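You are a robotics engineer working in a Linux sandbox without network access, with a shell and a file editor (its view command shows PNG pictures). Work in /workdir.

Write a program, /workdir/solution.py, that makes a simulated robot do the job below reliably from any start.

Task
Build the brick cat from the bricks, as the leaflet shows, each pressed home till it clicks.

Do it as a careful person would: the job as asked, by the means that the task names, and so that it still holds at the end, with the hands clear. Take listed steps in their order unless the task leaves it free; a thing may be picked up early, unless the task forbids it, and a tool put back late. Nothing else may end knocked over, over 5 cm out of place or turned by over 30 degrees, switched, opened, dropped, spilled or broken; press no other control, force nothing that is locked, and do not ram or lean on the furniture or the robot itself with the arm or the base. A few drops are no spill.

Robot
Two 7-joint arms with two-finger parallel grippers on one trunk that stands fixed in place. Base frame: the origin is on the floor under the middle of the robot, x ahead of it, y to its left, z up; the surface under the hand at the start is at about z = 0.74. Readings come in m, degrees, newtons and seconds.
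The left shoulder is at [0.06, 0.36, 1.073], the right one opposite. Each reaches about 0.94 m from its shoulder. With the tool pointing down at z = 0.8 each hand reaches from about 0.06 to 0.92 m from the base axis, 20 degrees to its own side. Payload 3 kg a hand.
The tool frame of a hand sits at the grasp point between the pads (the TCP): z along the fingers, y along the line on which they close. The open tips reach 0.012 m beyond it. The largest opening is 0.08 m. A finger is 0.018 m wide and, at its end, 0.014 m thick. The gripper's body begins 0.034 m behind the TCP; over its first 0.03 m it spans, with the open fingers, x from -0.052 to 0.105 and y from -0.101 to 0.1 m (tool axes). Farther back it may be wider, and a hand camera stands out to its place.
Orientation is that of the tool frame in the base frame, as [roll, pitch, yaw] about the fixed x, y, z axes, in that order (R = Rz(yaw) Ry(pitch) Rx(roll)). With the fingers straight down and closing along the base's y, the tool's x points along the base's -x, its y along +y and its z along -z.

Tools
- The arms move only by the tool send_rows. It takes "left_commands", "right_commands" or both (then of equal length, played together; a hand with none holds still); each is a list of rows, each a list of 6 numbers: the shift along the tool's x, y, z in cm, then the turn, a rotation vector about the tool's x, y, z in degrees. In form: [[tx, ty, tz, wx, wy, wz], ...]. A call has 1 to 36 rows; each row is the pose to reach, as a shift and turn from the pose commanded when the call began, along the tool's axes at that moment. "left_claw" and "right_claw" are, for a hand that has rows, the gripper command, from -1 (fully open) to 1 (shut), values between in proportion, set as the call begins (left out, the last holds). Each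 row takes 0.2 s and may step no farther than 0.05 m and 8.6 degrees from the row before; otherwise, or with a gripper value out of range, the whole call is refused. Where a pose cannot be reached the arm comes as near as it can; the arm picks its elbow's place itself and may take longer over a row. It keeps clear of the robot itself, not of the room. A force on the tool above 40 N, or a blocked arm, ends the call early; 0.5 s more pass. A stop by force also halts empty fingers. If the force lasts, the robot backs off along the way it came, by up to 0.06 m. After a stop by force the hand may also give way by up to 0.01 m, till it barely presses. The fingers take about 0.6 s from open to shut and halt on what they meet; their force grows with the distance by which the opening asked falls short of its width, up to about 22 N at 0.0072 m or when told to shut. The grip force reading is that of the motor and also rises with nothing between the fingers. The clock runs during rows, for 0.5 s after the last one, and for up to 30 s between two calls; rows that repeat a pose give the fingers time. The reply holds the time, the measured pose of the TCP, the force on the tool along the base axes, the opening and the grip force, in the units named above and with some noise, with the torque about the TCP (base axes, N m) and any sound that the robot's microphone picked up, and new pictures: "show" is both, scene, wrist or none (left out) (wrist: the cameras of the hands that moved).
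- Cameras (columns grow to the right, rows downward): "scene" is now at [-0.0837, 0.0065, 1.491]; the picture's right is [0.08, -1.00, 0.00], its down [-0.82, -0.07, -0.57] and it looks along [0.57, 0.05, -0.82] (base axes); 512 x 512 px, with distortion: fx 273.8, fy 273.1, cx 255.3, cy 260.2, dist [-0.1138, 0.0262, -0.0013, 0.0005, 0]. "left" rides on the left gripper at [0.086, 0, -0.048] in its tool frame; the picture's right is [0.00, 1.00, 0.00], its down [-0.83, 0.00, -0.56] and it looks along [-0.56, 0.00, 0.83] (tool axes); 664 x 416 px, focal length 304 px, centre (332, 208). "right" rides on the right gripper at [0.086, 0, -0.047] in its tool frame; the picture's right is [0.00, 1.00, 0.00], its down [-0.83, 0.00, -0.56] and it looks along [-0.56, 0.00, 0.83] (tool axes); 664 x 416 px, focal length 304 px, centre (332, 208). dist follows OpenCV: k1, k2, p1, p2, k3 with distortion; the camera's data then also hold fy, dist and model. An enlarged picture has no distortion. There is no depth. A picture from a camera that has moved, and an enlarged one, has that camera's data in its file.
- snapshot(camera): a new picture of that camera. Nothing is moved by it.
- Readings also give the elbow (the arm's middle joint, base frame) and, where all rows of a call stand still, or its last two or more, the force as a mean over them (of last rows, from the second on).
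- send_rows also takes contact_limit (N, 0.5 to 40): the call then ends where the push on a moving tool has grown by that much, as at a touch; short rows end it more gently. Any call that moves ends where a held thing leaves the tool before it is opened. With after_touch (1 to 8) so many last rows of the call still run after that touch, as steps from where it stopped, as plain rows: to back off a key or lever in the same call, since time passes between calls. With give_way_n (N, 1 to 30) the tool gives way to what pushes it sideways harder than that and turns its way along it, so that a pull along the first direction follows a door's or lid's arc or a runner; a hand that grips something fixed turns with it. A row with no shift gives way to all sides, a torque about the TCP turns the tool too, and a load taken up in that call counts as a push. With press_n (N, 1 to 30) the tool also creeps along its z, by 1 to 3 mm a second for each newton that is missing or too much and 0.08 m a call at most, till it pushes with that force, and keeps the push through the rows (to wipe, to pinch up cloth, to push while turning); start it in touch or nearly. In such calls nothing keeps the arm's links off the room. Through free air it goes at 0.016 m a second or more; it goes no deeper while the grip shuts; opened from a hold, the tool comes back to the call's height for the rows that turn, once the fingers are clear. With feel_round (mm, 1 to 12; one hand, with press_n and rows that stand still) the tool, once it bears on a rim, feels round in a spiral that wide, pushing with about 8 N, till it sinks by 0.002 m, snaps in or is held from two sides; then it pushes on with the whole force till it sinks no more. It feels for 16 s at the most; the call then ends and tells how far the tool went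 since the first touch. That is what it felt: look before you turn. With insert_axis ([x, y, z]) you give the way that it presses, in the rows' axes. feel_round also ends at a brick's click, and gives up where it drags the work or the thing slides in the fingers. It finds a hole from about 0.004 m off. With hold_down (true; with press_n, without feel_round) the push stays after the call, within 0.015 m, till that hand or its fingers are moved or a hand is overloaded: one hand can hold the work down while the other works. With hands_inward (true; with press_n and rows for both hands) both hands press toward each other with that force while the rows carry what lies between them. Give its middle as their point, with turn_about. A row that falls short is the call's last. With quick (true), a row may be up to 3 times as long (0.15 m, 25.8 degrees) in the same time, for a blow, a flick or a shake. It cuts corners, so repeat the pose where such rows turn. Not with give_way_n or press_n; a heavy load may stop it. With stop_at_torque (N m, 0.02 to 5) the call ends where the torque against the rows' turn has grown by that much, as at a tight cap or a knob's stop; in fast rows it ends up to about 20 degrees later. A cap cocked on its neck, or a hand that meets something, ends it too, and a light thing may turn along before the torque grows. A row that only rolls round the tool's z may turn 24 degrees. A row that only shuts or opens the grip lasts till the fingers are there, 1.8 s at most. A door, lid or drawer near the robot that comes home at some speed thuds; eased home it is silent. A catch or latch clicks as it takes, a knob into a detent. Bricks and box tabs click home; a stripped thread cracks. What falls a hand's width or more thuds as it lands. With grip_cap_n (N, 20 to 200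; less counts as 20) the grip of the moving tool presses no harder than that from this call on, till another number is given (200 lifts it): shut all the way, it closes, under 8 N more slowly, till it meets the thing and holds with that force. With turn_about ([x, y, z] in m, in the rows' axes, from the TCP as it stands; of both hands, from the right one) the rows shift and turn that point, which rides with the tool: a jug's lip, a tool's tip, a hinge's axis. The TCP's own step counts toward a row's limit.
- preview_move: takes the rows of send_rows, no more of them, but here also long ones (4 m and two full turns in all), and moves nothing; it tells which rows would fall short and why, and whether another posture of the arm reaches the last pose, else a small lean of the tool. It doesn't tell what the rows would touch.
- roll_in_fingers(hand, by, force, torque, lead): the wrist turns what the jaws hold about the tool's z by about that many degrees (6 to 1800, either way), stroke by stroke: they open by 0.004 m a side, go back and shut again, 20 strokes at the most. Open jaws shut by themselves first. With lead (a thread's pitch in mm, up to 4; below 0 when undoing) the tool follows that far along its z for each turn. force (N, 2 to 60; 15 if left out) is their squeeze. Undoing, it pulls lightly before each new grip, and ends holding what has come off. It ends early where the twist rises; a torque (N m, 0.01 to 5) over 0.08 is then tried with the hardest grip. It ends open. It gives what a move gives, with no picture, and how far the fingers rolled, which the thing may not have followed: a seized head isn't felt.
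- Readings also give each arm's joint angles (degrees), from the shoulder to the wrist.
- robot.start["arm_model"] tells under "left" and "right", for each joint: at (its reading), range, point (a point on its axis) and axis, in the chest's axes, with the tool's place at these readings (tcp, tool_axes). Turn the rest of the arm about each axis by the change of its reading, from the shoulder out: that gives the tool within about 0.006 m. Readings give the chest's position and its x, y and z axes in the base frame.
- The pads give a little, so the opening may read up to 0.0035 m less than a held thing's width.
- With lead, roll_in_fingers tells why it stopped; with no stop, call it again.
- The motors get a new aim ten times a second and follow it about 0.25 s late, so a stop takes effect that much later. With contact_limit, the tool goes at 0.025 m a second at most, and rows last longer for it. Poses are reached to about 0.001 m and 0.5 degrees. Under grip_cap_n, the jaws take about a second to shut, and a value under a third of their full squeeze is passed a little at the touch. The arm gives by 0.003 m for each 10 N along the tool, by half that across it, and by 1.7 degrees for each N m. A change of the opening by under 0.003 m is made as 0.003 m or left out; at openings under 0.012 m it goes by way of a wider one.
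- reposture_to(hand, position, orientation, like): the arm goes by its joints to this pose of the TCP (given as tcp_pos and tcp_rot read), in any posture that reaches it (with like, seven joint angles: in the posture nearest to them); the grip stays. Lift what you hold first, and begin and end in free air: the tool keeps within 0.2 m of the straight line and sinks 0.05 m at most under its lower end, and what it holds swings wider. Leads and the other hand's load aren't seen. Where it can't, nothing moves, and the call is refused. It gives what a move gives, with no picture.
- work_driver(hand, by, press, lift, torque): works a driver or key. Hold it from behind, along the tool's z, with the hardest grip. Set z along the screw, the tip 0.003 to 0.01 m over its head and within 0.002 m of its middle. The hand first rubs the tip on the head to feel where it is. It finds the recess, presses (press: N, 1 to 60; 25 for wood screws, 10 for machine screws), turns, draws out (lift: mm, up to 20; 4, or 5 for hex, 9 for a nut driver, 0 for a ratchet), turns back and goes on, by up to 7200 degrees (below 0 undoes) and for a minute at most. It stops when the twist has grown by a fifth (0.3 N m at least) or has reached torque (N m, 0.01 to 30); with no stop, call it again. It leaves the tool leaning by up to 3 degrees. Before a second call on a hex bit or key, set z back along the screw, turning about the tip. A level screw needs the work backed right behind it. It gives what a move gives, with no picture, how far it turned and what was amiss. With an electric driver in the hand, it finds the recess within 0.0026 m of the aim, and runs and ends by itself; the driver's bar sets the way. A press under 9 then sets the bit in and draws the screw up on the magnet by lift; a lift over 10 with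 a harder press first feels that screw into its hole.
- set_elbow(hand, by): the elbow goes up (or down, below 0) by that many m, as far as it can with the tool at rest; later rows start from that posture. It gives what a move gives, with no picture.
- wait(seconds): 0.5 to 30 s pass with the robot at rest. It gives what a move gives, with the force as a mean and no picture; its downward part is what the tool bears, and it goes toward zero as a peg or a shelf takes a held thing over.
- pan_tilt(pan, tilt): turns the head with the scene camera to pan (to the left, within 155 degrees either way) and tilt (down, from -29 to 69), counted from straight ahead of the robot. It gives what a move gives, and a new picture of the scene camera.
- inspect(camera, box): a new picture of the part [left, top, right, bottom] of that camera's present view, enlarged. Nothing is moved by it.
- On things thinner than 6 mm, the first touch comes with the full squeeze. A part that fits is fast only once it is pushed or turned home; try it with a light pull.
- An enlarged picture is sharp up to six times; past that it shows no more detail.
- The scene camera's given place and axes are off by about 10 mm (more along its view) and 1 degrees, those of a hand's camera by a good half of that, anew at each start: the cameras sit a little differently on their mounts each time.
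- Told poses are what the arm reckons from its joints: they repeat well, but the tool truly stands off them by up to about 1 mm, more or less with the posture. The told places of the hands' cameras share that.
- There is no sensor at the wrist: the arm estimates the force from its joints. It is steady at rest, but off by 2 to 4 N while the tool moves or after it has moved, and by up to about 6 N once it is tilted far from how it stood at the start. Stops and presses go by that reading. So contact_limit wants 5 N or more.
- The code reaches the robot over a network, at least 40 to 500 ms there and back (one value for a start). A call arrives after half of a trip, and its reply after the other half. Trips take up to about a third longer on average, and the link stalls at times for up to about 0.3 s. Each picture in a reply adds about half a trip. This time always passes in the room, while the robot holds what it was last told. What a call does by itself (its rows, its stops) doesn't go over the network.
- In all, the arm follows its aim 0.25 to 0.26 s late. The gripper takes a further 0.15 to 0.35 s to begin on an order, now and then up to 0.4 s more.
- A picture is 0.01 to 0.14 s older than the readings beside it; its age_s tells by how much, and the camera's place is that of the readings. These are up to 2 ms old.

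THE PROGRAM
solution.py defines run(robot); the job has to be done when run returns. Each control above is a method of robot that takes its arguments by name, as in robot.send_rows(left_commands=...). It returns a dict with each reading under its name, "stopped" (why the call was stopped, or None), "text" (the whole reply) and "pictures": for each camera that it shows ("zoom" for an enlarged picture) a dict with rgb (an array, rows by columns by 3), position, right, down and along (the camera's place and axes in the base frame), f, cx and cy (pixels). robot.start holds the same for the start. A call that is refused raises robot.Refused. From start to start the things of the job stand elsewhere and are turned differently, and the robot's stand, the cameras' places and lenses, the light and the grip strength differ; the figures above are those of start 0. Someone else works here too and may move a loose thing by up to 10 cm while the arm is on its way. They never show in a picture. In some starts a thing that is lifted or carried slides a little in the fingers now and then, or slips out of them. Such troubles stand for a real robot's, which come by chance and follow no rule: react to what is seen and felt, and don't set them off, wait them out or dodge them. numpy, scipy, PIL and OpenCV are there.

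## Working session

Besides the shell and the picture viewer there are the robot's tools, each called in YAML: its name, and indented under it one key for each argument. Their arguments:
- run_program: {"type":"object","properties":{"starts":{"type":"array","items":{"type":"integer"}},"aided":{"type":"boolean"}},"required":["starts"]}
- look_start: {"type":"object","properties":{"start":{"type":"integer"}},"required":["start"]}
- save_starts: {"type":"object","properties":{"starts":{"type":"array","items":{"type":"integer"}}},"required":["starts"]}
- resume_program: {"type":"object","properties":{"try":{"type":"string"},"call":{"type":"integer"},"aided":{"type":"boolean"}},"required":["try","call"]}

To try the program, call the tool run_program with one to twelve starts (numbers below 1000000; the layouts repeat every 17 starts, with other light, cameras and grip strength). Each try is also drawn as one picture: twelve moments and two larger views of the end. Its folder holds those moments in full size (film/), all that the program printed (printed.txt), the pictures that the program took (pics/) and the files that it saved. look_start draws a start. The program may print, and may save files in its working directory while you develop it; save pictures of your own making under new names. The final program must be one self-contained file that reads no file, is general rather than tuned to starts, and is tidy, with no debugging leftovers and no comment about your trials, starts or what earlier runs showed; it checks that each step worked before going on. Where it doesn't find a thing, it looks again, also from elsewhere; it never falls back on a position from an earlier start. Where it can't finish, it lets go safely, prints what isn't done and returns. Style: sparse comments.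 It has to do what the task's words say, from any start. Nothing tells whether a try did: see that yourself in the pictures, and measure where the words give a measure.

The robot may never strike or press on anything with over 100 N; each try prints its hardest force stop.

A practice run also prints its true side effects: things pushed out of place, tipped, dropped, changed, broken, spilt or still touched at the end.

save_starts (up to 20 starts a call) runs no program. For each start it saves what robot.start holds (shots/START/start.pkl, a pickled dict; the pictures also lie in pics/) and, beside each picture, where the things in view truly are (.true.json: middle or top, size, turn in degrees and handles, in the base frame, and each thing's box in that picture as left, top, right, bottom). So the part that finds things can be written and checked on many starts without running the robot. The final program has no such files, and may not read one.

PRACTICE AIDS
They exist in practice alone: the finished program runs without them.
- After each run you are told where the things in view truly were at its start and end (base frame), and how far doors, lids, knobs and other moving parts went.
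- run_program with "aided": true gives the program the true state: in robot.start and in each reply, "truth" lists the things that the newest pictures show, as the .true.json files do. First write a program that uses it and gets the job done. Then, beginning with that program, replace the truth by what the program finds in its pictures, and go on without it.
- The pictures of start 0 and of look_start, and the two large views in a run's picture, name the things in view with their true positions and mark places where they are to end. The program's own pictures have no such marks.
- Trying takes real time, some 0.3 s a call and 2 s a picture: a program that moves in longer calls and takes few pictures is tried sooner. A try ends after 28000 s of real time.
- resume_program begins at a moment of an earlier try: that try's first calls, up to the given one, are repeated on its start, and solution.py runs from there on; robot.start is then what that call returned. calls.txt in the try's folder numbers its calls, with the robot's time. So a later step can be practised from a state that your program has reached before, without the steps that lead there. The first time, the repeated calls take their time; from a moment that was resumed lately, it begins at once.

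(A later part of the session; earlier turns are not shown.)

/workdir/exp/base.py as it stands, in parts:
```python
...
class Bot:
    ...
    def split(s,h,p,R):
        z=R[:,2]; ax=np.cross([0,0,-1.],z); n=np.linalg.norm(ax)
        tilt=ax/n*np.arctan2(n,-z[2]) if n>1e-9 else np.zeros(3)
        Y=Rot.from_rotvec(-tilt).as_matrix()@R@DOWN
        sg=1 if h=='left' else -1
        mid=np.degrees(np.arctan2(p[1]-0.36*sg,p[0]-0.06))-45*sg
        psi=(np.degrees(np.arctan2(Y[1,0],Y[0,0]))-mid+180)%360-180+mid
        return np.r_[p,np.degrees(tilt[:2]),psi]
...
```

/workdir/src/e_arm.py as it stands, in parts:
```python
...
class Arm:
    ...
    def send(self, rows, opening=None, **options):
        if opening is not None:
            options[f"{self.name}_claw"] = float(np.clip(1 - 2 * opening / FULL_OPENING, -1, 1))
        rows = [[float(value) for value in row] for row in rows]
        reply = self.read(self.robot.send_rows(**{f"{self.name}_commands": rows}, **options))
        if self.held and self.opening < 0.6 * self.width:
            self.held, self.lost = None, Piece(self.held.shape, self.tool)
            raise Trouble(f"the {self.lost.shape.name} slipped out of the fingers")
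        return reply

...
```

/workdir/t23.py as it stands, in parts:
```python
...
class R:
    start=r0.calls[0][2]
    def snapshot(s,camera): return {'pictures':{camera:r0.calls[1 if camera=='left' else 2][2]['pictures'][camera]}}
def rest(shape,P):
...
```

run_program:
  starts: [701,702,703,704,705,706,707,708,709,710,711,712]

```text
start 701: the program ran to its end; ended at 907 s after 400 calls; force stops 0; side effects: none; picture: runs/037_start701/film.png
truly, at the start (base frame, m): green base plate middle [0.715, -0.029, 0.745], turned -99.0 degrees; white two-by-two brick middle [0.806, -0.03, 0.752], turned 119.0 degrees; white two-by-two brick middle [0.708, 0.201, 0.752], turned 68.0 degrees; orange two-by-six brick middle [0.789, -0.197, 0.752], turned 98.0 degrees; orange two-by-four brick middle [0.713, -0.226, 0.752], turned 84.0 degrees; white two-by-two brick middle [0.815, 0.161, 0.752], turned 85.0 degrees; red two-by-two building plate middle [0.705, 0.273, 0.745], turned 92.0 degrees; brown one-by-two brick middle [0.565, -0.087, 0.752], turned 104.0 degrees; orange two-by-three brick middle [0.845, 0.26, 0.752], turned 91.0 degrees; white one-by-two brick middle [0.656, 0.326, 0.752], turned 62.0 degrees; orange two-by-four brick middle [0.579, 0.246, 0.752], turned -92.0 degrees; pink one-by-two building tile middle [0.639, -0.142, 0.743], turned -65.0 degrees; brown one-by-two sloped brick middle [0.728, 0.085, 0.752], turned 92.0 degrees; brown one-by-two sloped brick middle [0.758, 0.173, 0.752], turned 95.0 degrees
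truly, at the end (base frame, m): green base plate middle [0.681, -0.017, 0.745], turned -98.0 degrees; white two-by-two brick middle [0.677, -0.049, 0.758], turned 82.0 degrees; white two-by-two brick middle [0.677, -0.049, 0.797], turned 82.0 degrees; orange two-by-six brick middle [0.681, -0.017, 0.777], turned 82.0 degrees; orange two-by-four brick middle [0.683, -0.002, 0.797], turned 82.0 degrees; white two-by-two brick middle [0.686, 0.014, 0.758], turned 82.0 degrees; red two-by-two building plate middle [0.677, -0.049, 0.809], turned 82.0 degrees; brown one-by-two brick middle [0.686, 0.022, 0.816], turned 172.0 degrees; orange two-by-three brick middle [0.676, -0.057, 0.822], turned 82.0 degrees; white one-by-two brick middle [0.686, 0.022, 0.835], turned -8.0 degrees; orange two-by-four brick middle [0.677, -0.049, 0.841], turned -8.0 degrees; pink one-by-two building tile middle [0.673, -0.073, 0.833], turned -8.0 degrees; brown one-by-two sloped brick middle [0.7, -0.052, 0.861], turned -98.0 degrees; brown one-by-two sloped brick middle [0.653, -0.046, 0.86], turned -98.0 degrees
The cat is built.

start 702: the program ran to its end; ended at 782 s after 406 calls; force stops 0; side effects: none; picture: runs/037_start702/film.png
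truly, at the start (base frame, m): green base plate middle [0.701, -0.032, 0.745], turned -108.0 degrees; white two-by-two brick middle [0.735, -0.147, 0.752], turned 106.0 degrees; white two-by-two brick middle [0.601, 0.071, 0.752], turned 63.0 degrees; orange two-by-six brick middle [0.788, -0.158, 0.752], turned 90.0 degrees; orange two-by-four brick middle [0.591, -0.242, 0.752], turned 111.0 degrees; white two-by-two brick middle [0.731, 0.162, 0.752], turned 80.0 degrees; red two-by-two building plate middle [0.796, 0.282, 0.745], turned 72.0 degrees; brown one-by-two brick middle [0.589, -0.084, 0.752], turned 84.0 degrees; orange two-by-three brick middle [0.85, 0.249, 0.752], turned 85.0 degrees; white one-by-two brick middle [0.563, 0.221, 0.752], turned 97.0 degrees; orange two-by-four brick middle [0.727, 0.289, 0.752], turned -92.0 degrees; pink one-by-two building tile middle [0.578, -0.173, 0.743], turned -85.0 degrees; brown one-by-two sloped brick middle [0.652, 0.125, 0.752], turned 84.0 degrees; brown one-by-two sloped brick middle [0.791, 0.187, 0.752], turned 75.0 degrees
truly, at the end (base frame, m): green base plate middle [0.693, -0.035, 0.745], turned -108.0 degrees; white two-by-two brick middle [0.683, -0.066, 0.758], turned 72.0 degrees; orange two-by-six brick middle [0.693, -0.035, 0.777], turned 72.0 degrees; orange two-by-four brick middle [0.698, -0.02, 0.797], turned 72.0 degrees; white two-by-two brick middle [0.683, -0.066, 0.797], turned 72.0 degrees; brown one-by-two brick middle [0.706, 0.003, 0.816], turned 162.0 degrees; orange two-by-three brick middle [0.681, -0.073, 0.822], turned 72.0 degrees; white one-by-two brick middle [0.706, 0.003, 0.835], turned 162.0 degrees; orange two-by-four brick middle [0.683, -0.066, 0.841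], turned -18.0 degrees; pink one-by-two building tile middle [0.675, -0.088, 0.833], turned -18.0 degrees; brown one-by-two sloped brick middle [0.706, -0.073, 0.861], turned -109.0 degrees; brown one-by-two sloped brick middle [0.66, -0.058, 0.86], turned -109.0 degrees
With 1 of 13 parts on: the white 2x2 brick has moved.
The cat is built.

start 703: the program ran to its end; ended at 784 s after 346 calls; force stops 0; side effects: none; picture: runs/037_start703/film.png
truly, at the start (base frame, m): green base plate middle [0.692, 0.005, 0.745], turned -124.0 degrees; white two-by-two brick middle [0.731, -0.119, 0.752], turned 76.0 degrees; white two-by-two brick middle [0.715, 0.129, 0.752], turned 58.0 degrees; orange two-by-six brick middle [0.815, -0.128, 0.752], turned 78.0 degrees; orange two-by-four brick middle [0.731, -0.247, 0.752], turned 78.0 degrees; white two-by-two brick middle [0.763, 0.205, 0.752], turned 69.0 degrees; red two-by-two building plate middle [0.783, 0.308, 0.745], turned 108.0 degrees; brown one-by-two brick middle [0.642, -0.116, 0.752], turned 80.0 degrees; orange two-by-three brick middle [0.833, 0.156, 0.752], turned 84.0 degrees; white one-by-two brick middle [0.623, 0.258, 0.752], turned 92.0 degrees; orange two-by-four brick middle [0.713, 0.325, 0.752], turned -122.0 degrees; pink one-by-two building tile middle [0.621, -0.211, 0.743], turned -77.0 degrees; brown one-by-two sloped brick middle [0.775, 0.123, 0.752], turned 93.0 degrees; brown one-by-two sloped brick middle [0.55, 0.169, 0.752], turned 105.0 degrees
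truly, at the end (base frame, m): green base plate middle [0.678, 0.002, 0.745], turned -123.0 degrees; white two-by-two brick middle [0.661, -0.025, 0.758], turned 57.0 degrees; orange two-by-six brick middle [0.678, 0.002, 0.777], turned 57.0 degrees; orange two-by-four brick middle [0.687, 0.016, 0.797], turned 57.0 degrees; white two-by-two brick middle [0.661, -0.025, 0.797], turned 57.0 degrees; brown one-by-two brick middle [0.7, 0.036, 0.816], turned 147.0 degrees; orange two-by-three brick middle [0.657, -0.032, 0.822], turned 57.0 degrees; white one-by-two brick middle [0.7, 0.036, 0.835], turned 147.0 degrees; orange two-by-four brick middle [0.661, -0.025, 0.841], turned -33.0 degrees; pink one-by-two building tile middle [0.648, -0.045, 0.833], turned -33.0 degrees; brown one-by-two sloped brick middle [0.681, -0.038, 0.86], turned -123.0 degrees; brown one-by-two sloped brick middle [0.641, -0.012, 0.861], turned -123.0 degrees
The cat is built.

start 704: the program ran to its end; ended at 1079 s after 509 calls; force stops 0; side effects: none; picture: runs/037_start704/film.png
truly, at the start (base frame, m): green base plate middle [0.745, -0.017, 0.745], turned -109.0 degrees; white two-by-two brick middle [0.603, -0.145, 0.752], turned 122.0 degrees; white two-by-two brick middle [0.602, 0.203, 0.752], turned 121.0 degrees; orange two-by-six brick middle [0.785, -0.153, 0.752], turned 66.0 degrees; orange two-by-four brick middle [0.76, -0.263, 0.752], turned 106.0 degrees; white two-by-two brick middle [0.72, 0.177, 0.752], turned 73.0 degrees; red two-by-two building plate middle [0.774, 0.291, 0.745], turned 99.0 degrees; brown one-by-two brick middle [0.605, -0.088, 0.752], turned 106.0 degrees; orange two-by-three brick middle [0.899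, 0.291, 0.752], turned 112.0 degrees; white one-by-two brick middle [0.795, 0.199, 0.752], turned 129.0 degrees; orange two-by-four brick middle [0.709, 0.271, 0.752], turned -94.0 degrees; pink one-by-two building tile middle [0.553, -0.207, 0.743], turned -99.0 degrees; brown one-by-two sloped brick middle [0.562, 0.121, 0.752], turned 108.0 degrees; brown one-by-two sloped brick middle [0.635, 0.146, 0.752], turned 96.0 degrees
truly, at the end (base frame, m): green base plate middle [0.701, -0.013, 0.745], turned -112.0 degrees; white two-by-two brick middle [0.689, -0.043, 0.758], turned 158.0 degrees; white two-by-two brick middle [0.689, -0.043, 0.797], turned 158.0 degrees; orange two-by-six brick middle [0.701, -0.013, 0.777], turned 68.0 degrees; orange two-by-four brick middle [0.707, 0.002, 0.797], turned 68.0 degrees; white two-by-two brick middle [0.713, 0.017, 0.758], turned 68.0 degrees; brown one-by-two brick middle [0.717, 0.024, 0.816], turned 158.0 degrees; orange two-by-three brick middle [0.686, -0.05, 0.822], turned 68.0 degrees; white one-by-two brick middle [0.717, 0.024, 0.835], turned 158.0 degrees; orange two-by-four brick middle [0.689, -0.043, 0.842], turned -22.0 degrees; pink one-by-two building tile middle [0.68, -0.065, 0.833], turned -23.0 degrees; brown one-by-two sloped brick middle [0.667, -0.034, 0.861], turned -112.0 degrees; brown one-by-two sloped brick middle [0.711, -0.052, 0.861], turned -112.0 degrees
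With 3 of 13 parts on: the orange 2x4 brick slipped out of the fingers.
With 10 of 13 parts on: the pink tile slipped out of the fingers.
The cat is built.

start 705: the program ran to its end; ended at 1018 s after 427 calls; force stops 0; side effects: none; picture: runs/037_start705/film.png
truly, at the start (base frame, m): green base plate middle [0.755, -0.002, 0.745], turned -83.0 degrees; white two-by-two brick middle [0.66, -0.097, 0.752], turned 123.0 degrees; white two-by-two brick middle [0.64, 0.058, 0.752], turned 103.0 degrees; orange two-by-six brick middle [0.849, -0.077, 0.752], turned 78.0 degrees; orange two-by-four brick middle [0.733, -0.231, 0.752], turned 113.0 degrees; white two-by-two brick middle [0.709, 0.101, 0.752], turned 84.0 degrees; red two-by-two building plate middle [0.807, 0.297, 0.745], turned 67.0 degrees; brown one-by-two brick middle [0.75, -0.155, 0.752], turned 57.0 degrees; orange two-by-three brick middle [0.86, 0.236, 0.752], turned 88.0 degrees; white one-by-two brick middle [0.65, 0.315, 0.752], turned 73.0 degrees; orange two-by-four brick middle [0.707, 0.277, 0.752], turned -81.0 degrees; pink one-by-two building tile middle [0.791, -0.248, 0.743], turned -95.0 degrees; brown one-by-two sloped brick middle [0.65, 0.135, 0.752], turned 120.0 degrees; brown one-by-two sloped brick middle [0.737, 0.172, 0.752], turned 96.0 degrees
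truly, at the end (base frame, m): green base plate middle [0.708, 0.021, 0.745], turned -81.0 degrees; white two-by-two brick middle [0.713, -0.011, 0.797], turned -171.0 degrees; white two-by-two brick middle [0.714, -0.011, 0.758], turned 99.0 degrees; orange two-by-six brick middle [0.708, 0.02, 0.777], turned 99.0 degrees; orange two-by-four brick middle [0.706, 0.036, 0.797], turned 99.0 degrees; white two-by-two brick middle [0.703, 0.052, 0.758], turned 99.0 degrees; red two-by-two building plate middle [0.713, -0.011, 0.809], turned 99.0 degrees; brown one-by-two brick middle [0.702, 0.06, 0.816], turned 10.0 degrees; orange two-by-three brick middle [0.715, -0.019, 0.822], turned 99.0 degrees; white one-by-two brick middle [0.702, 0.06, 0.835], turned 9.0 degrees; orange two-by-four brick middle [0.713, -0.011, 0.841], turned 9.0 degrees; pink one-by-two building tile middle [0.717, -0.035, 0.833], turned -170.0 degrees; brown one-by-two sloped brick middle [0.737, -0.007, 0.861], turned -81.0 degrees; brown one-by-two sloped brick middle [0.689, -0.015, 0.86], turned -81.0 degrees
With 0 of 13 parts on: the white 2x2 brick has moved.
The cat is built.

start 706: the program ran to its end; ended at 1005 s after 518 calls; force stops 0; side effects: none; picture: runs/037_start706/film.png
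truly, at the start (base frame, m): green base plate middle [0.703, -0.018, 0.745], turned -75.0 degrees; white two-by-two brick middle [0.619, -0.062, 0.752], turned 103.0 degrees; white two-by-two brick middle [0.791, 0.09, 0.752], turned 116.0 degrees; orange two-by-six brick middle [0.841, -0.159, 0.752], turned 85.0 degrees; orange two-by-four brick middle [0.744, -0.253, 0.752], turned 84.0 degrees; white two-by-two brick middle [0.811, 0.153, 0.752], turned 65.0 degrees; red two-by-two building plate middle [0.703, 0.243, 0.745], turned 86.0 degrees; brown one-by-two brick middle [0.67, -0.133, 0.752], turned 61.0 degrees; orange two-by-three brick middle [0.862, 0.293, 0.752], turned 99.0 degrees; white one-by-two brick middle [0.586, 0.175, 0.752], turned 109.0 degrees; orange two-by-four brick middle [0.723, 0.315, 0.752], turned -83.0 degrees; pink one-by-two building tile middle [0.634, -0.225, 0.743], turned -99.0 degrees; brown one-by-two sloped brick middle [0.76, 0.206, 0.752], turned 85.0 degrees; brown one-by-two sloped brick middle [0.614, 0.099, 0.752], turned 73.0 degrees
truly, at the end (base frame, m): green base plate middle [0.68, -0.019, 0.745], turned -73.0 degrees; white two-by-two brick middle [0.689, -0.049, 0.758], turned 107.0 degrees; white two-by-two brick middle [0.671, 0.012, 0.758], turned 107.0 degrees; orange two-by-six brick middle [0.68, -0.019, 0.777], turned -73.0 degrees; orange two-by-four brick middle [0.675, -0.003, 0.797], turned 107.0 degrees; white two-by-two brick middle [0.689, -0.05, 0.797], turned 107.0 degrees; red two-by-two building plate middle [0.689, -0.05, 0.809], turned 107.0 degrees; brown one-by-two brick middle [0.668, 0.02, 0.816], turned 17.0 degrees; orange two-by-three brick middle [0.691, -0.057, 0.822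], turned 107.0 degrees; white one-by-two brick middle [0.668, 0.02, 0.835], turned -163.0 degrees; orange two-by-four brick middle [0.689, -0.05, 0.841], turned -163.0 degrees; pink one-by-two building tile middle [0.721, -0.111, 0.743], turned -162.0 degrees; brown one-by-two sloped brick middle [0.666, -0.056, 0.861], turned -73.0 degrees; brown one-by-two sloped brick middle [0.712, -0.043, 0.861], turned -73.0 degrees
With 0 of 13 parts on: the orange 2x6 brick slipped out of the fingers.
With 0 of 13 parts on: the white 2x2 brick has moved.
Not done: all parts are on, but not all were heard to click.

start 707: the program ran to its end; ended at 841 s after 388 calls; force stops 0; side effects: none; picture: runs/037_start707/film.png
truly, at the start (base frame, m): green base plate middle [0.689, -0.039, 0.745], turned -97.0 degrees; white two-by-two brick middle [0.721, -0.164, 0.752], turned 94.0 degrees; white two-by-two brick middle [0.819, 0.104, 0.752], turned 128.0 degrees; orange two-by-six brick middle [0.801, -0.133, 0.752], turned 65.0 degrees; orange two-by-four brick middle [0.614, -0.206, 0.752], turned 91.0 degrees; white two-by-two brick middle [0.842, 0.232, 0.752], turned 71.0 degrees; red two-by-two building plate middle [0.77, 0.334, 0.745], turned 60.0 degrees; brown one-by-two brick middle [0.773, -0.044, 0.752], turned 52.0 degrees; orange two-by-three brick middle [0.872, 0.318, 0.752], turned 83.0 degrees; white one-by-two brick middle [0.756, 0.239, 0.752], turned 89.0 degrees; orange two-by-four brick middle [0.703, 0.317, 0.752], turned -86.0 degrees; pink one-by-two building tile middle [0.673, -0.261, 0.743], turned -117.0 degrees; brown one-by-two sloped brick middle [0.724, 0.096, 0.752], turned 80.0 degrees; brown one-by-two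 sloped brick middle [0.583, 0.168, 0.752], turned 105.0 degrees
truly, at the end (base frame, m): green base plate middle [0.678, -0.041, 0.745], turned -97.0 degrees; white two-by-two brick middle [0.673, -0.072, 0.758], turned 83.0 degrees; white two-by-two brick middle [0.682, -0.009, 0.758], turned 173.0 degrees; orange two-by-six brick middle [0.678, -0.041, 0.777], turned 83.0 degrees; orange two-by-four brick middle [0.68, -0.025, 0.797], turned 83.0 degrees; white two-by-two brick middle [0.673, -0.072, 0.796], turned 83.0 degrees; red two-by-two building plate middle [0.673, -0.072, 0.809], turned 83.0 degrees; brown one-by-two brick middle [0.683, -0.001, 0.816], turned -7.0 degrees; orange two-by-three brick middle [0.672, -0.08, 0.822], turned 83.0 degrees; white one-by-two brick middle [0.683, -0.001, 0.835], turned 172.0 degrees; orange two-by-four brick middle [0.673, -0.073, 0.841], turned -8.0 degrees; pink one-by-two building tile middle [0.67, -0.096, 0.833], turned 173.0 degrees; brown one-by-two sloped brick middle [0.697, -0.076, 0.86], turned -98.0 degrees; brown one-by-two sloped brick middle [0.65, -0.07, 0.86], turned -97.0 degrees
The cat is built.

start 708: the program ran to its end; ended at 718 s after 375 calls; force stops 0; side effects: none; picture: runs/037_start708/film.png
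truly, at the start (base frame, m): green base plate middle [0.686, -0.006, 0.745], turned -78.0 degrees; white two-by-two brick middle [0.708, -0.185, 0.752], turned 60.0 degrees; white two-by-two brick middle [0.817, 0.092, 0.752], turned 87.0 degrees; orange two-by-six brick middle [0.819, -0.088, 0.752], turned 105.0 degrees; orange two-by-four brick middle [0.773, -0.271, 0.752], turned 82.0 degrees; white two-by-two brick middle [0.818, 0.167, 0.752], turned 84.0 degrees; red two-by-two building plate middle [0.742, 0.184, 0.745], turned 103.0 degrees; brown one-by-two brick middle [0.638, -0.157, 0.752], turned 83.0 degrees; orange two-by-three brick middle [0.763, 0.358, 0.752], turned 86.0 degrees; white one-by-two brick middle [0.584, 0.308, 0.752], turned 67.0 degrees; orange two-by-four brick middle [0.717, 0.273, 0.752], turned -79.0 degrees; pink one-by-two building tile middle [0.64, -0.223, 0.743], turned -82.0 degrees; brown one-by-two sloped brick middle [0.752, 0.111, 0.752], turned 82.0 degrees; brown one-by-two sloped brick middle [0.659, 0.269, 0.752], turned 125.0 degrees
truly, at the end (base frame, m): green base plate middle [0.674, -0.001, 0.745], turned -79.0 degrees; white two-by-two brick middle [0.668, 0.03, 0.758], turned 101.0 degrees; white two-by-two brick middle [0.68, -0.033, 0.758], turned 101.0 degrees; orange two-by-six brick middle [0.674, -0.001, 0.777], turned 101.0 degrees; orange two-by-four brick middle [0.671, 0.014, 0.797], turned 101.0 degrees; white two-by-two brick middle [0.68, -0.033, 0.797], turned 101.0 degrees; red two-by-two building plate middle [0.68, -0.033, 0.809], turned 101.0 degrees; brown one-by-two brick middle [0.666, 0.038, 0.816], turned 11.0 degrees; orange two-by-three brick middle [0.682, -0.041,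 0.822], turned 101.0 degrees; white one-by-two brick middle [0.666, 0.038, 0.835], turned 11.0 degrees; orange two-by-four brick middle [0.68, -0.033, 0.841], turned 11.0 degrees; pink one-by-two building tile middle [0.685, -0.056, 0.833], turned -169.0 degrees; brown one-by-two sloped brick middle [0.703, -0.028, 0.861], turned -79.0 degrees; brown one-by-two sloped brick middle [0.656, -0.037, 0.861], turned -79.0 degrees
The cat is built.

start 709: the program ran to its end; ended at 930 s after 393 calls; force stops 0; side effects: none; picture: runs/037_start709/film.png
truly, at the start (base frame, m): green base plate middle [0.695, -0.045, 0.745], turned -52.0 degrees; white two-by-two brick middle [0.706, -0.153, 0.752], turned 104.0 degrees; white two-by-two brick middle [0.774, 0.102, 0.752], turned 59.0 degrees; orange two-by-six brick middle [0.773, -0.193, 0.752], turned 92.0 degrees; orange two-by-four brick middle [0.607, -0.22, 0.752], turned 103.0 degrees; white two-by-two brick middle [0.714, 0.103, 0.752], turned 114.0 degrees; red two-by-two building plate middle [0.77, 0.297, 0.745], turned 94.0 degrees; brown one-by-two brick middle [0.579, -0.122, 0.752], turned 83.0 degrees; orange two-by-three brick middle [0.885, 0.261, 0.752], turned 101.0 degrees; white one-by-two brick middle [0.702, 0.342, 0.752], turned 74.0 degrees; orange two-by-four brick middle [0.708, 0.27, 0.752], turned -95.0 degrees; pink one-by-two building tile middle [0.687, -0.209, 0.743], turned -109.0 degrees; brown one-by-two sloped brick middle [0.611, 0.145, 0.752], turned 122.0 degrees; brown one-by-two sloped brick middle [0.636, 0.201, 0.752], turned 120.0 degrees
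truly, at the end (base frame, m): green base plate middle [0.657, -0.036, 0.745], turned -53.0 degrees; white two-by-two brick middle [0.676, -0.062, 0.758], turned 127.0 degrees; white two-by-two brick middle [0.676, -0.062, 0.796], turned 37.0 degrees; orange two-by-six brick middle [0.657, -0.036, 0.777], turned 127.0 degrees; orange two-by-four brick middle [0.647, -0.024, 0.797], turned 127.0 degrees; white two-by-two brick middle [0.637, -0.011, 0.758], turned 127.0 degrees; brown one-by-two brick middle [0.632, -0.005, 0.816], turned 37.0 degrees; orange two-by-three brick middle [0.681, -0.068, 0.822], turned 128.0 degrees; white one-by-two brick middle [0.632, -0.005, 0.835], turned 37.0 degrees; orange two-by-four brick middle [0.676, -0.062, 0.841], turned -142.0 degrees; pink one-by-two building tile middle [0.691, -0.081, 0.833], turned -142.0 degrees; brown one-by-two sloped brick middle [0.695, -0.047, 0.861], turned -52.0 degrees; brown one-by-two sloped brick middle [0.657, -0.077, 0.861], turned -52.0 degrees
The cat is built.

start 710: the program ran to its end; ended at 723 s after 376 calls; force stops 0; side effects: none; picture: runs/037_start710/film.png
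truly, at the start (base frame, m): green base plate middle [0.704, 0.038, 0.745], turned -89.0 degrees; white two-by-two brick middle [0.699, -0.097, 0.752], turned 81.0 degrees; white two-by-two brick middle [0.624, 0.096, 0.752], turned 117.0 degrees; orange two-by-six brick middle [0.775, -0.172, 0.752], turned 95.0 degrees; orange two-by-four brick middle [0.728, -0.272, 0.752], turned 92.0 degrees; white two-by-two brick middle [0.715, 0.184, 0.752], turned 61.0 degrees; red two-by-two building plate middle [0.781, 0.254, 0.745], turned 101.0 degrees; brown one-by-two brick middle [0.724, -0.16, 0.752], turned 94.0 degrees; orange two-by-three brick middle [0.878, 0.29, 0.752], turned 53.0 degrees; white one-by-two brick middle [0.643, 0.321, 0.752], turned 76.0 degrees; orange two-by-four brick middle [0.73, 0.276, 0.752], turned -89.0 degrees; pink one-by-two building tile middle [0.582, -0.113, 0.743], turned -68.0 degrees; brown one-by-two sloped brick middle [0.771, 0.188, 0.752], turned 126.0 degrees; brown one-by-two sloped brick middle [0.613, 0.232, 0.752], turned 64.0 degrees
truly, at the end (base frame, m): green base plate middle [0.691, 0.036, 0.745], turned -89.0 degrees; white two-by-two brick middle [0.69, 0.068, 0.758], turned 91.0 degrees; white two-by-two brick middle [0.692, 0.004, 0.758], turned 91.0 degrees; orange two-by-six brick middle [0.691, 0.036, 0.777], turned 91.0 degrees; orange two-by-four brick middle [0.692, 0.004, 0.841], turned -179.0 degrees; white two-by-two brick middle [0.692, 0.004, 0.797], turned 91.0 degrees; red two-by-two building plate middle [0.692, 0.004, 0.809], turned 91.0 degrees; brown one-by-two brick middle [0.69, 0.076, 0.816], turned -179.0 degrees; orange two-by-three brick middle [0.692, -0.004, 0.822],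 turned 91.0 degrees; white one-by-two brick middle [0.69, 0.076, 0.835], turned 1.0 degrees; orange two-by-four brick middle [0.691, 0.052, 0.797], turned -89.0 degrees; pink one-by-two building tile middle [0.692, -0.02, 0.833], turned 1.0 degrees; brown one-by-two sloped brick middle [0.716, 0.005, 0.861], turned -89.0 degrees; brown one-by-two sloped brick middle [0.668, 0.004, 0.861], turned -89.0 degrees
The cat is built.

start 711: the program ran to its end; ended at 898 s after 431 calls; force stops 0; side effects: none; picture: runs/037_start711/film.png
truly, at the start (base frame, m): green base plate middle [0.735, -0.032, 0.745], turned -88.0 degrees; white two-by-two brick middle [0.709, -0.184, 0.752], turned 128.0 degrees; white two-by-two brick middle [0.823, 0.168, 0.752], turned 58.0 degrees; orange two-by-six brick middle [0.841, -0.144, 0.752], turned 92.0 degrees; orange two-by-four brick middle [0.782, -0.146, 0.752], turned 97.0 degrees; white two-by-two brick middle [0.709, 0.13, 0.752], turned 95.0 degrees; red two-by-two building plate middle [0.807, 0.249, 0.745], turned 71.0 degrees; brown one-by-two brick middle [0.623, -0.144, 0.752], turned 69.0 degrees; orange two-by-three brick middle [0.87, 0.272, 0.752], turned 79.0 degrees; white one-by-two brick middle [0.77, 0.186, 0.752], turned 104.0 degrees; orange two-by-four brick middle [0.706, 0.269, 0.752], turned -104.0 degrees; pink one-by-two building tile middle [0.661, -0.146, 0.743], turned -95.0 degrees; brown one-by-two sloped brick middle [0.58, 0.086, 0.752], turned 66.0 degrees; brown one-by-two sloped brick middle [0.657, 0.178, 0.752], turned 118.0 degrees
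truly, at the end (base frame, m): green base plate middle [0.688, -0.009, 0.745], turned -89.0 degrees; white two-by-two brick middle [0.688, 0.023, 0.758], turned 91.0 degrees; white two-by-two brick middle [0.689, -0.041, 0.797], turned 91.0 degrees; orange two-by-six brick middle [0.688, -0.009, 0.777], turned 91.0 degrees; orange two-by-four brick middle [0.688, 0.007, 0.797], turned -89.0 degrees; red two-by-two building plate middle [0.689, -0.041, 0.809], turned 91.0 degrees; brown one-by-two brick middle [0.688, 0.031, 0.816], turned 1.0 degrees; orange two-by-three brick middle [0.689, -0.049, 0.822], turned 91.0 degrees; white one-by-two brick middle [0.688, 0.031, 0.835], turned -179.0 degrees; orange two-by-four brick middle [0.689, -0.041, 0.841], turned -179.0 degrees; pink one-by-two building tile middle [0.689, -0.065, 0.833], turned -179.0 degrees; brown one-by-two sloped brick middle [0.712, -0.041, 0.861], turned -89.0 degrees; brown one-by-two sloped brick middle [0.664, -0.041, 0.861], turned -90.0 degrees
With 3 of 13 parts on: the orange 2x4 brick is no longer where it was.
The cat is built.

start 712: the program ran to its end; ended at 852 s after 414 calls; force stops 0; side effects: none; picture: runs/037_start712/film.png
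truly, at the start (base frame, m): green base plate middle [0.711, 0.038, 0.745], turned -98.0 degrees; white two-by-two brick middle [0.78, -0.1, 0.752], turned 57.0 degrees; white two-by-two brick middle [0.783, 0.06, 0.752], turned 88.0 degrees; orange two-by-six brick middle [0.787, -0.194, 0.752], turned 102.0 degrees; orange two-by-four brick middle [0.613, -0.243, 0.752], turned 74.0 degrees; white two-by-two brick middle [0.793, 0.141, 0.752], turned 87.0 degrees; red two-by-two building plate middle [0.816, 0.31, 0.745], turned 87.0 degrees; brown one-by-two brick middle [0.572, -0.163, 0.752], turned 95.0 degrees; orange two-by-three brick middle [0.895, 0.305, 0.752], turned 61.0 degrees; white one-by-two brick middle [0.628, 0.294, 0.752], turned 76.0 degrees; orange two-by-four brick middle [0.708, 0.274, 0.752], turned -81.0 degrees; pink one-by-two building tile middle [0.735, -0.239, 0.743], turned -88.0 degrees; brown one-by-two sloped brick middle [0.62, 0.067, 0.752], turned 95.0 degrees; brown one-by-two sloped brick middle [0.565, 0.207, 0.752], turned 101.0 degrees; leaflet middle [1.006, -0.039, 0.873], turned -106.0 degrees
truly, at the end (base frame, m): green base plate middle [0.683, 0.031, 0.745], turned -99.0 degrees; white two-by-two brick middle [0.678, 0.0, 0.797], turned 81.0 degrees; white two-by-two brick middle [0.678, 0.0, 0.758], turned 81.0 degrees; orange two-by-six brick middle [0.683, 0.031, 0.777], turned -99.0 degrees; orange two-by-four brick middle [0.678, 0.0, 0.841], turned -9.0 degrees; white two-by-two brick middle [0.688, 0.063, 0.758], turned 81.0 degrees; red two-by-two building plate middle [0.678, 0.0, 0.809], turned 81.0 degrees; brown one-by-two brick middle [0.689, 0.071, 0.816], turned 171.0 degrees; orange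 two-by-three brick middle [0.677, -0.008, 0.822], turned 81.0 degrees; white one-by-two brick middle [0.689, 0.071, 0.835], turned -9.0 degrees; orange two-by-four brick middle [0.685, 0.047, 0.796], turned -99.0 degrees; pink one-by-two building tile middle [0.674, -0.024, 0.833], turned -9.0 degrees; brown one-by-two sloped brick middle [0.702, -0.004, 0.861], turned -99.0 degrees; brown one-by-two sloped brick middle [0.654, 0.003, 0.861], turned -99.0 degrees
With 11 of 13 parts on: the brown sloped brick cannot be set on as it is held.
The cat is built.
```

```bash
cd /workdir; tail -150 runs/037_start706/calls.txt | tr '\n' ';' | sed 's/send_rows/R/g; s/snapshot/SNAP/g; s/ s / /g'; python - <<'EOF'
import cv2,glob,numpy as np,os
fs=sorted(glob.glob('/workdir/runs/037_start706/pics/*.png'),key=lambda f:int(os.path.basename(f).split('_')[0]))
print(len(fs),[os.path.basename(f) for f in fs[-50:]])
fs=fs[-48:]
for part in (0,1):
    ims=[]
    for f in fs[24*part:24*part+24]:
        im=cv2.resize(cv2.imread(f),(398,250)); cv2.putText(im,os.path.basename(f),(4,16),0,.55,(0,255,255),2); ims.append(im)
    cv2.imwrite(f'/tmp/m706_{part}.png',np.vstack([np.hstack(ims[i:i+4]) for i in range(0,len(ims),4)]))
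EOF
```

```text
369 727.0 SNAP;370 729.1 R;371 732.0 R;372 734.1 R;373 735.6 R;374 737.0 R;375 740.4 R;376 740.4 SNAP;377 740.5 inspect;378 741.5 R;379 743.2 R;380 744.8 R;381 747.1 R;382 749.2 R;383 751.4 R;384 753.5 R;385 754.8 R;386 756.2 R;387 757.5 R;388 758.9 R;389 760.2 R;390 761.6 R;391 762.9 R;392 765.1 R;393 769.8 R;394 772.0 R;395 774.1 R;396 776.2 R;397 777.6 R;398 778.9 R;399 780.3 R;400 781.6 R;401 783.0 R;402 784.3 R;403 785.7 R;404 787.8 R;405 789.2 R;406 790.5 R;407 790.5 SNAP;408 792.0 R;409 792.0 SNAP;410 794.7 R;411 796.9 R;412 799.0 R;413 801.1 R;414 802.5 R;415 808.4 R;416 808.4 SNAP;417 811.2 R;418 813.3 R;419 815.5 R;420 817.6 R;421 818.9 R;422 822.9 R;423 826.1 R;424 826.2 SNAP;425 828.9 R;426 831.0 R;427 833.2 R;428 835.3 R;429 836.6 R;430 840.7 R;431 844.2 R;432 844.3 SNAP;433 847.7 R;434 849.9 R;435 852.0 R;436 854.1 R;437 855.5 R;438 859.5 R;439 862.8 R;440 862.9 SNAP;441 864.8 R;442 864.8 SNAP;443 867.0 R;444 868.6 R;445 869.9 R;446 875.5 R;447 875.5 SNAP;448 875.6 inspect;449 876.7 R;450 878.4 R;451 880.0 R;452 882.1 R;453 884.2 R;454 886.4 R;455 888.5 R;456 889.9 R;457 891.2 R;458 891.3 SNAP;459 896.7 R;460 896.7 SNAP;461 898.2 R;462 898.3 SNAP;463 900.5 R;464 902.1 R;465 903.4 R;466 909.3 R;467 909.3 SNAP;468 909.4 inspect;469 910.4 R;470 912.2 R;471 913.7 R;472 915.2 R;473 917.4 R;474 919.5 R;475 921.7 R;476 923.8 R;477 925.2 R;478 926.5 R;479 926.6 SNAP;480 930.2 R;481 933.2 R;482 933.2 SNAP;483 936.0 R;484 938.1 R;485 940.3 R;486 942.4 R;487 943.8 R;488 945.2 R;489 945.3 SNAP;490 948.0 R;491 950.2 R;492 952.3 R;493 954.5 R;494 955.8 R;495 957.3 R;496 957.3 SNAP;497 960.0 R;498 962.2 R;499 964.3 R;500 966.5 R;501 967.8 R;502 971.5 R;503 971.6 SNAP;504 974.3 R;505 976.5 R;506 978.6 R;507 980.8 R;508 982.1 R;509 985.5 R;510 988.7 R;511 988.8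 SNAP;512 991.5 R;513 993.6 R;514 995.8 R;515 997.9 R;516 999.3 R;517 1001.6 R;518 1004.9 R;144 ['295_left.png', '297_left.png', '299_left.png', '307_left.png', '308_zoom.png', '318_left.png', '321_right.png', '324_right.png', '329_right.png', '330_zoom.png', '340_right.png', '344_left.png', '346_left.png', '351_left.png', '352_zoom.png', '362_left.png', '364_left.png', '367_left.png', '372_left.png', '373_zoom.png', '383_left.png', '385_left.png', '387_left.png', '393_left.png', '394_zoom.png', '407_left.png', '411_right.png', '413_right.png', '420_right.png', '421_zoom.png', '452_right.png', '454_right.png', '462_right.png', '470_left.png', '478_right.png', '487_left.png', '489_left.png', '494_left.png', '495_zoom.png', '505_left.png', '507_left.png', '510_left.png', '515_left.png', '516_zoom.png', '527_left.png', '530_right.png', '537_right.png', '545_right.png', '552_right.png', '560_left.png']
```

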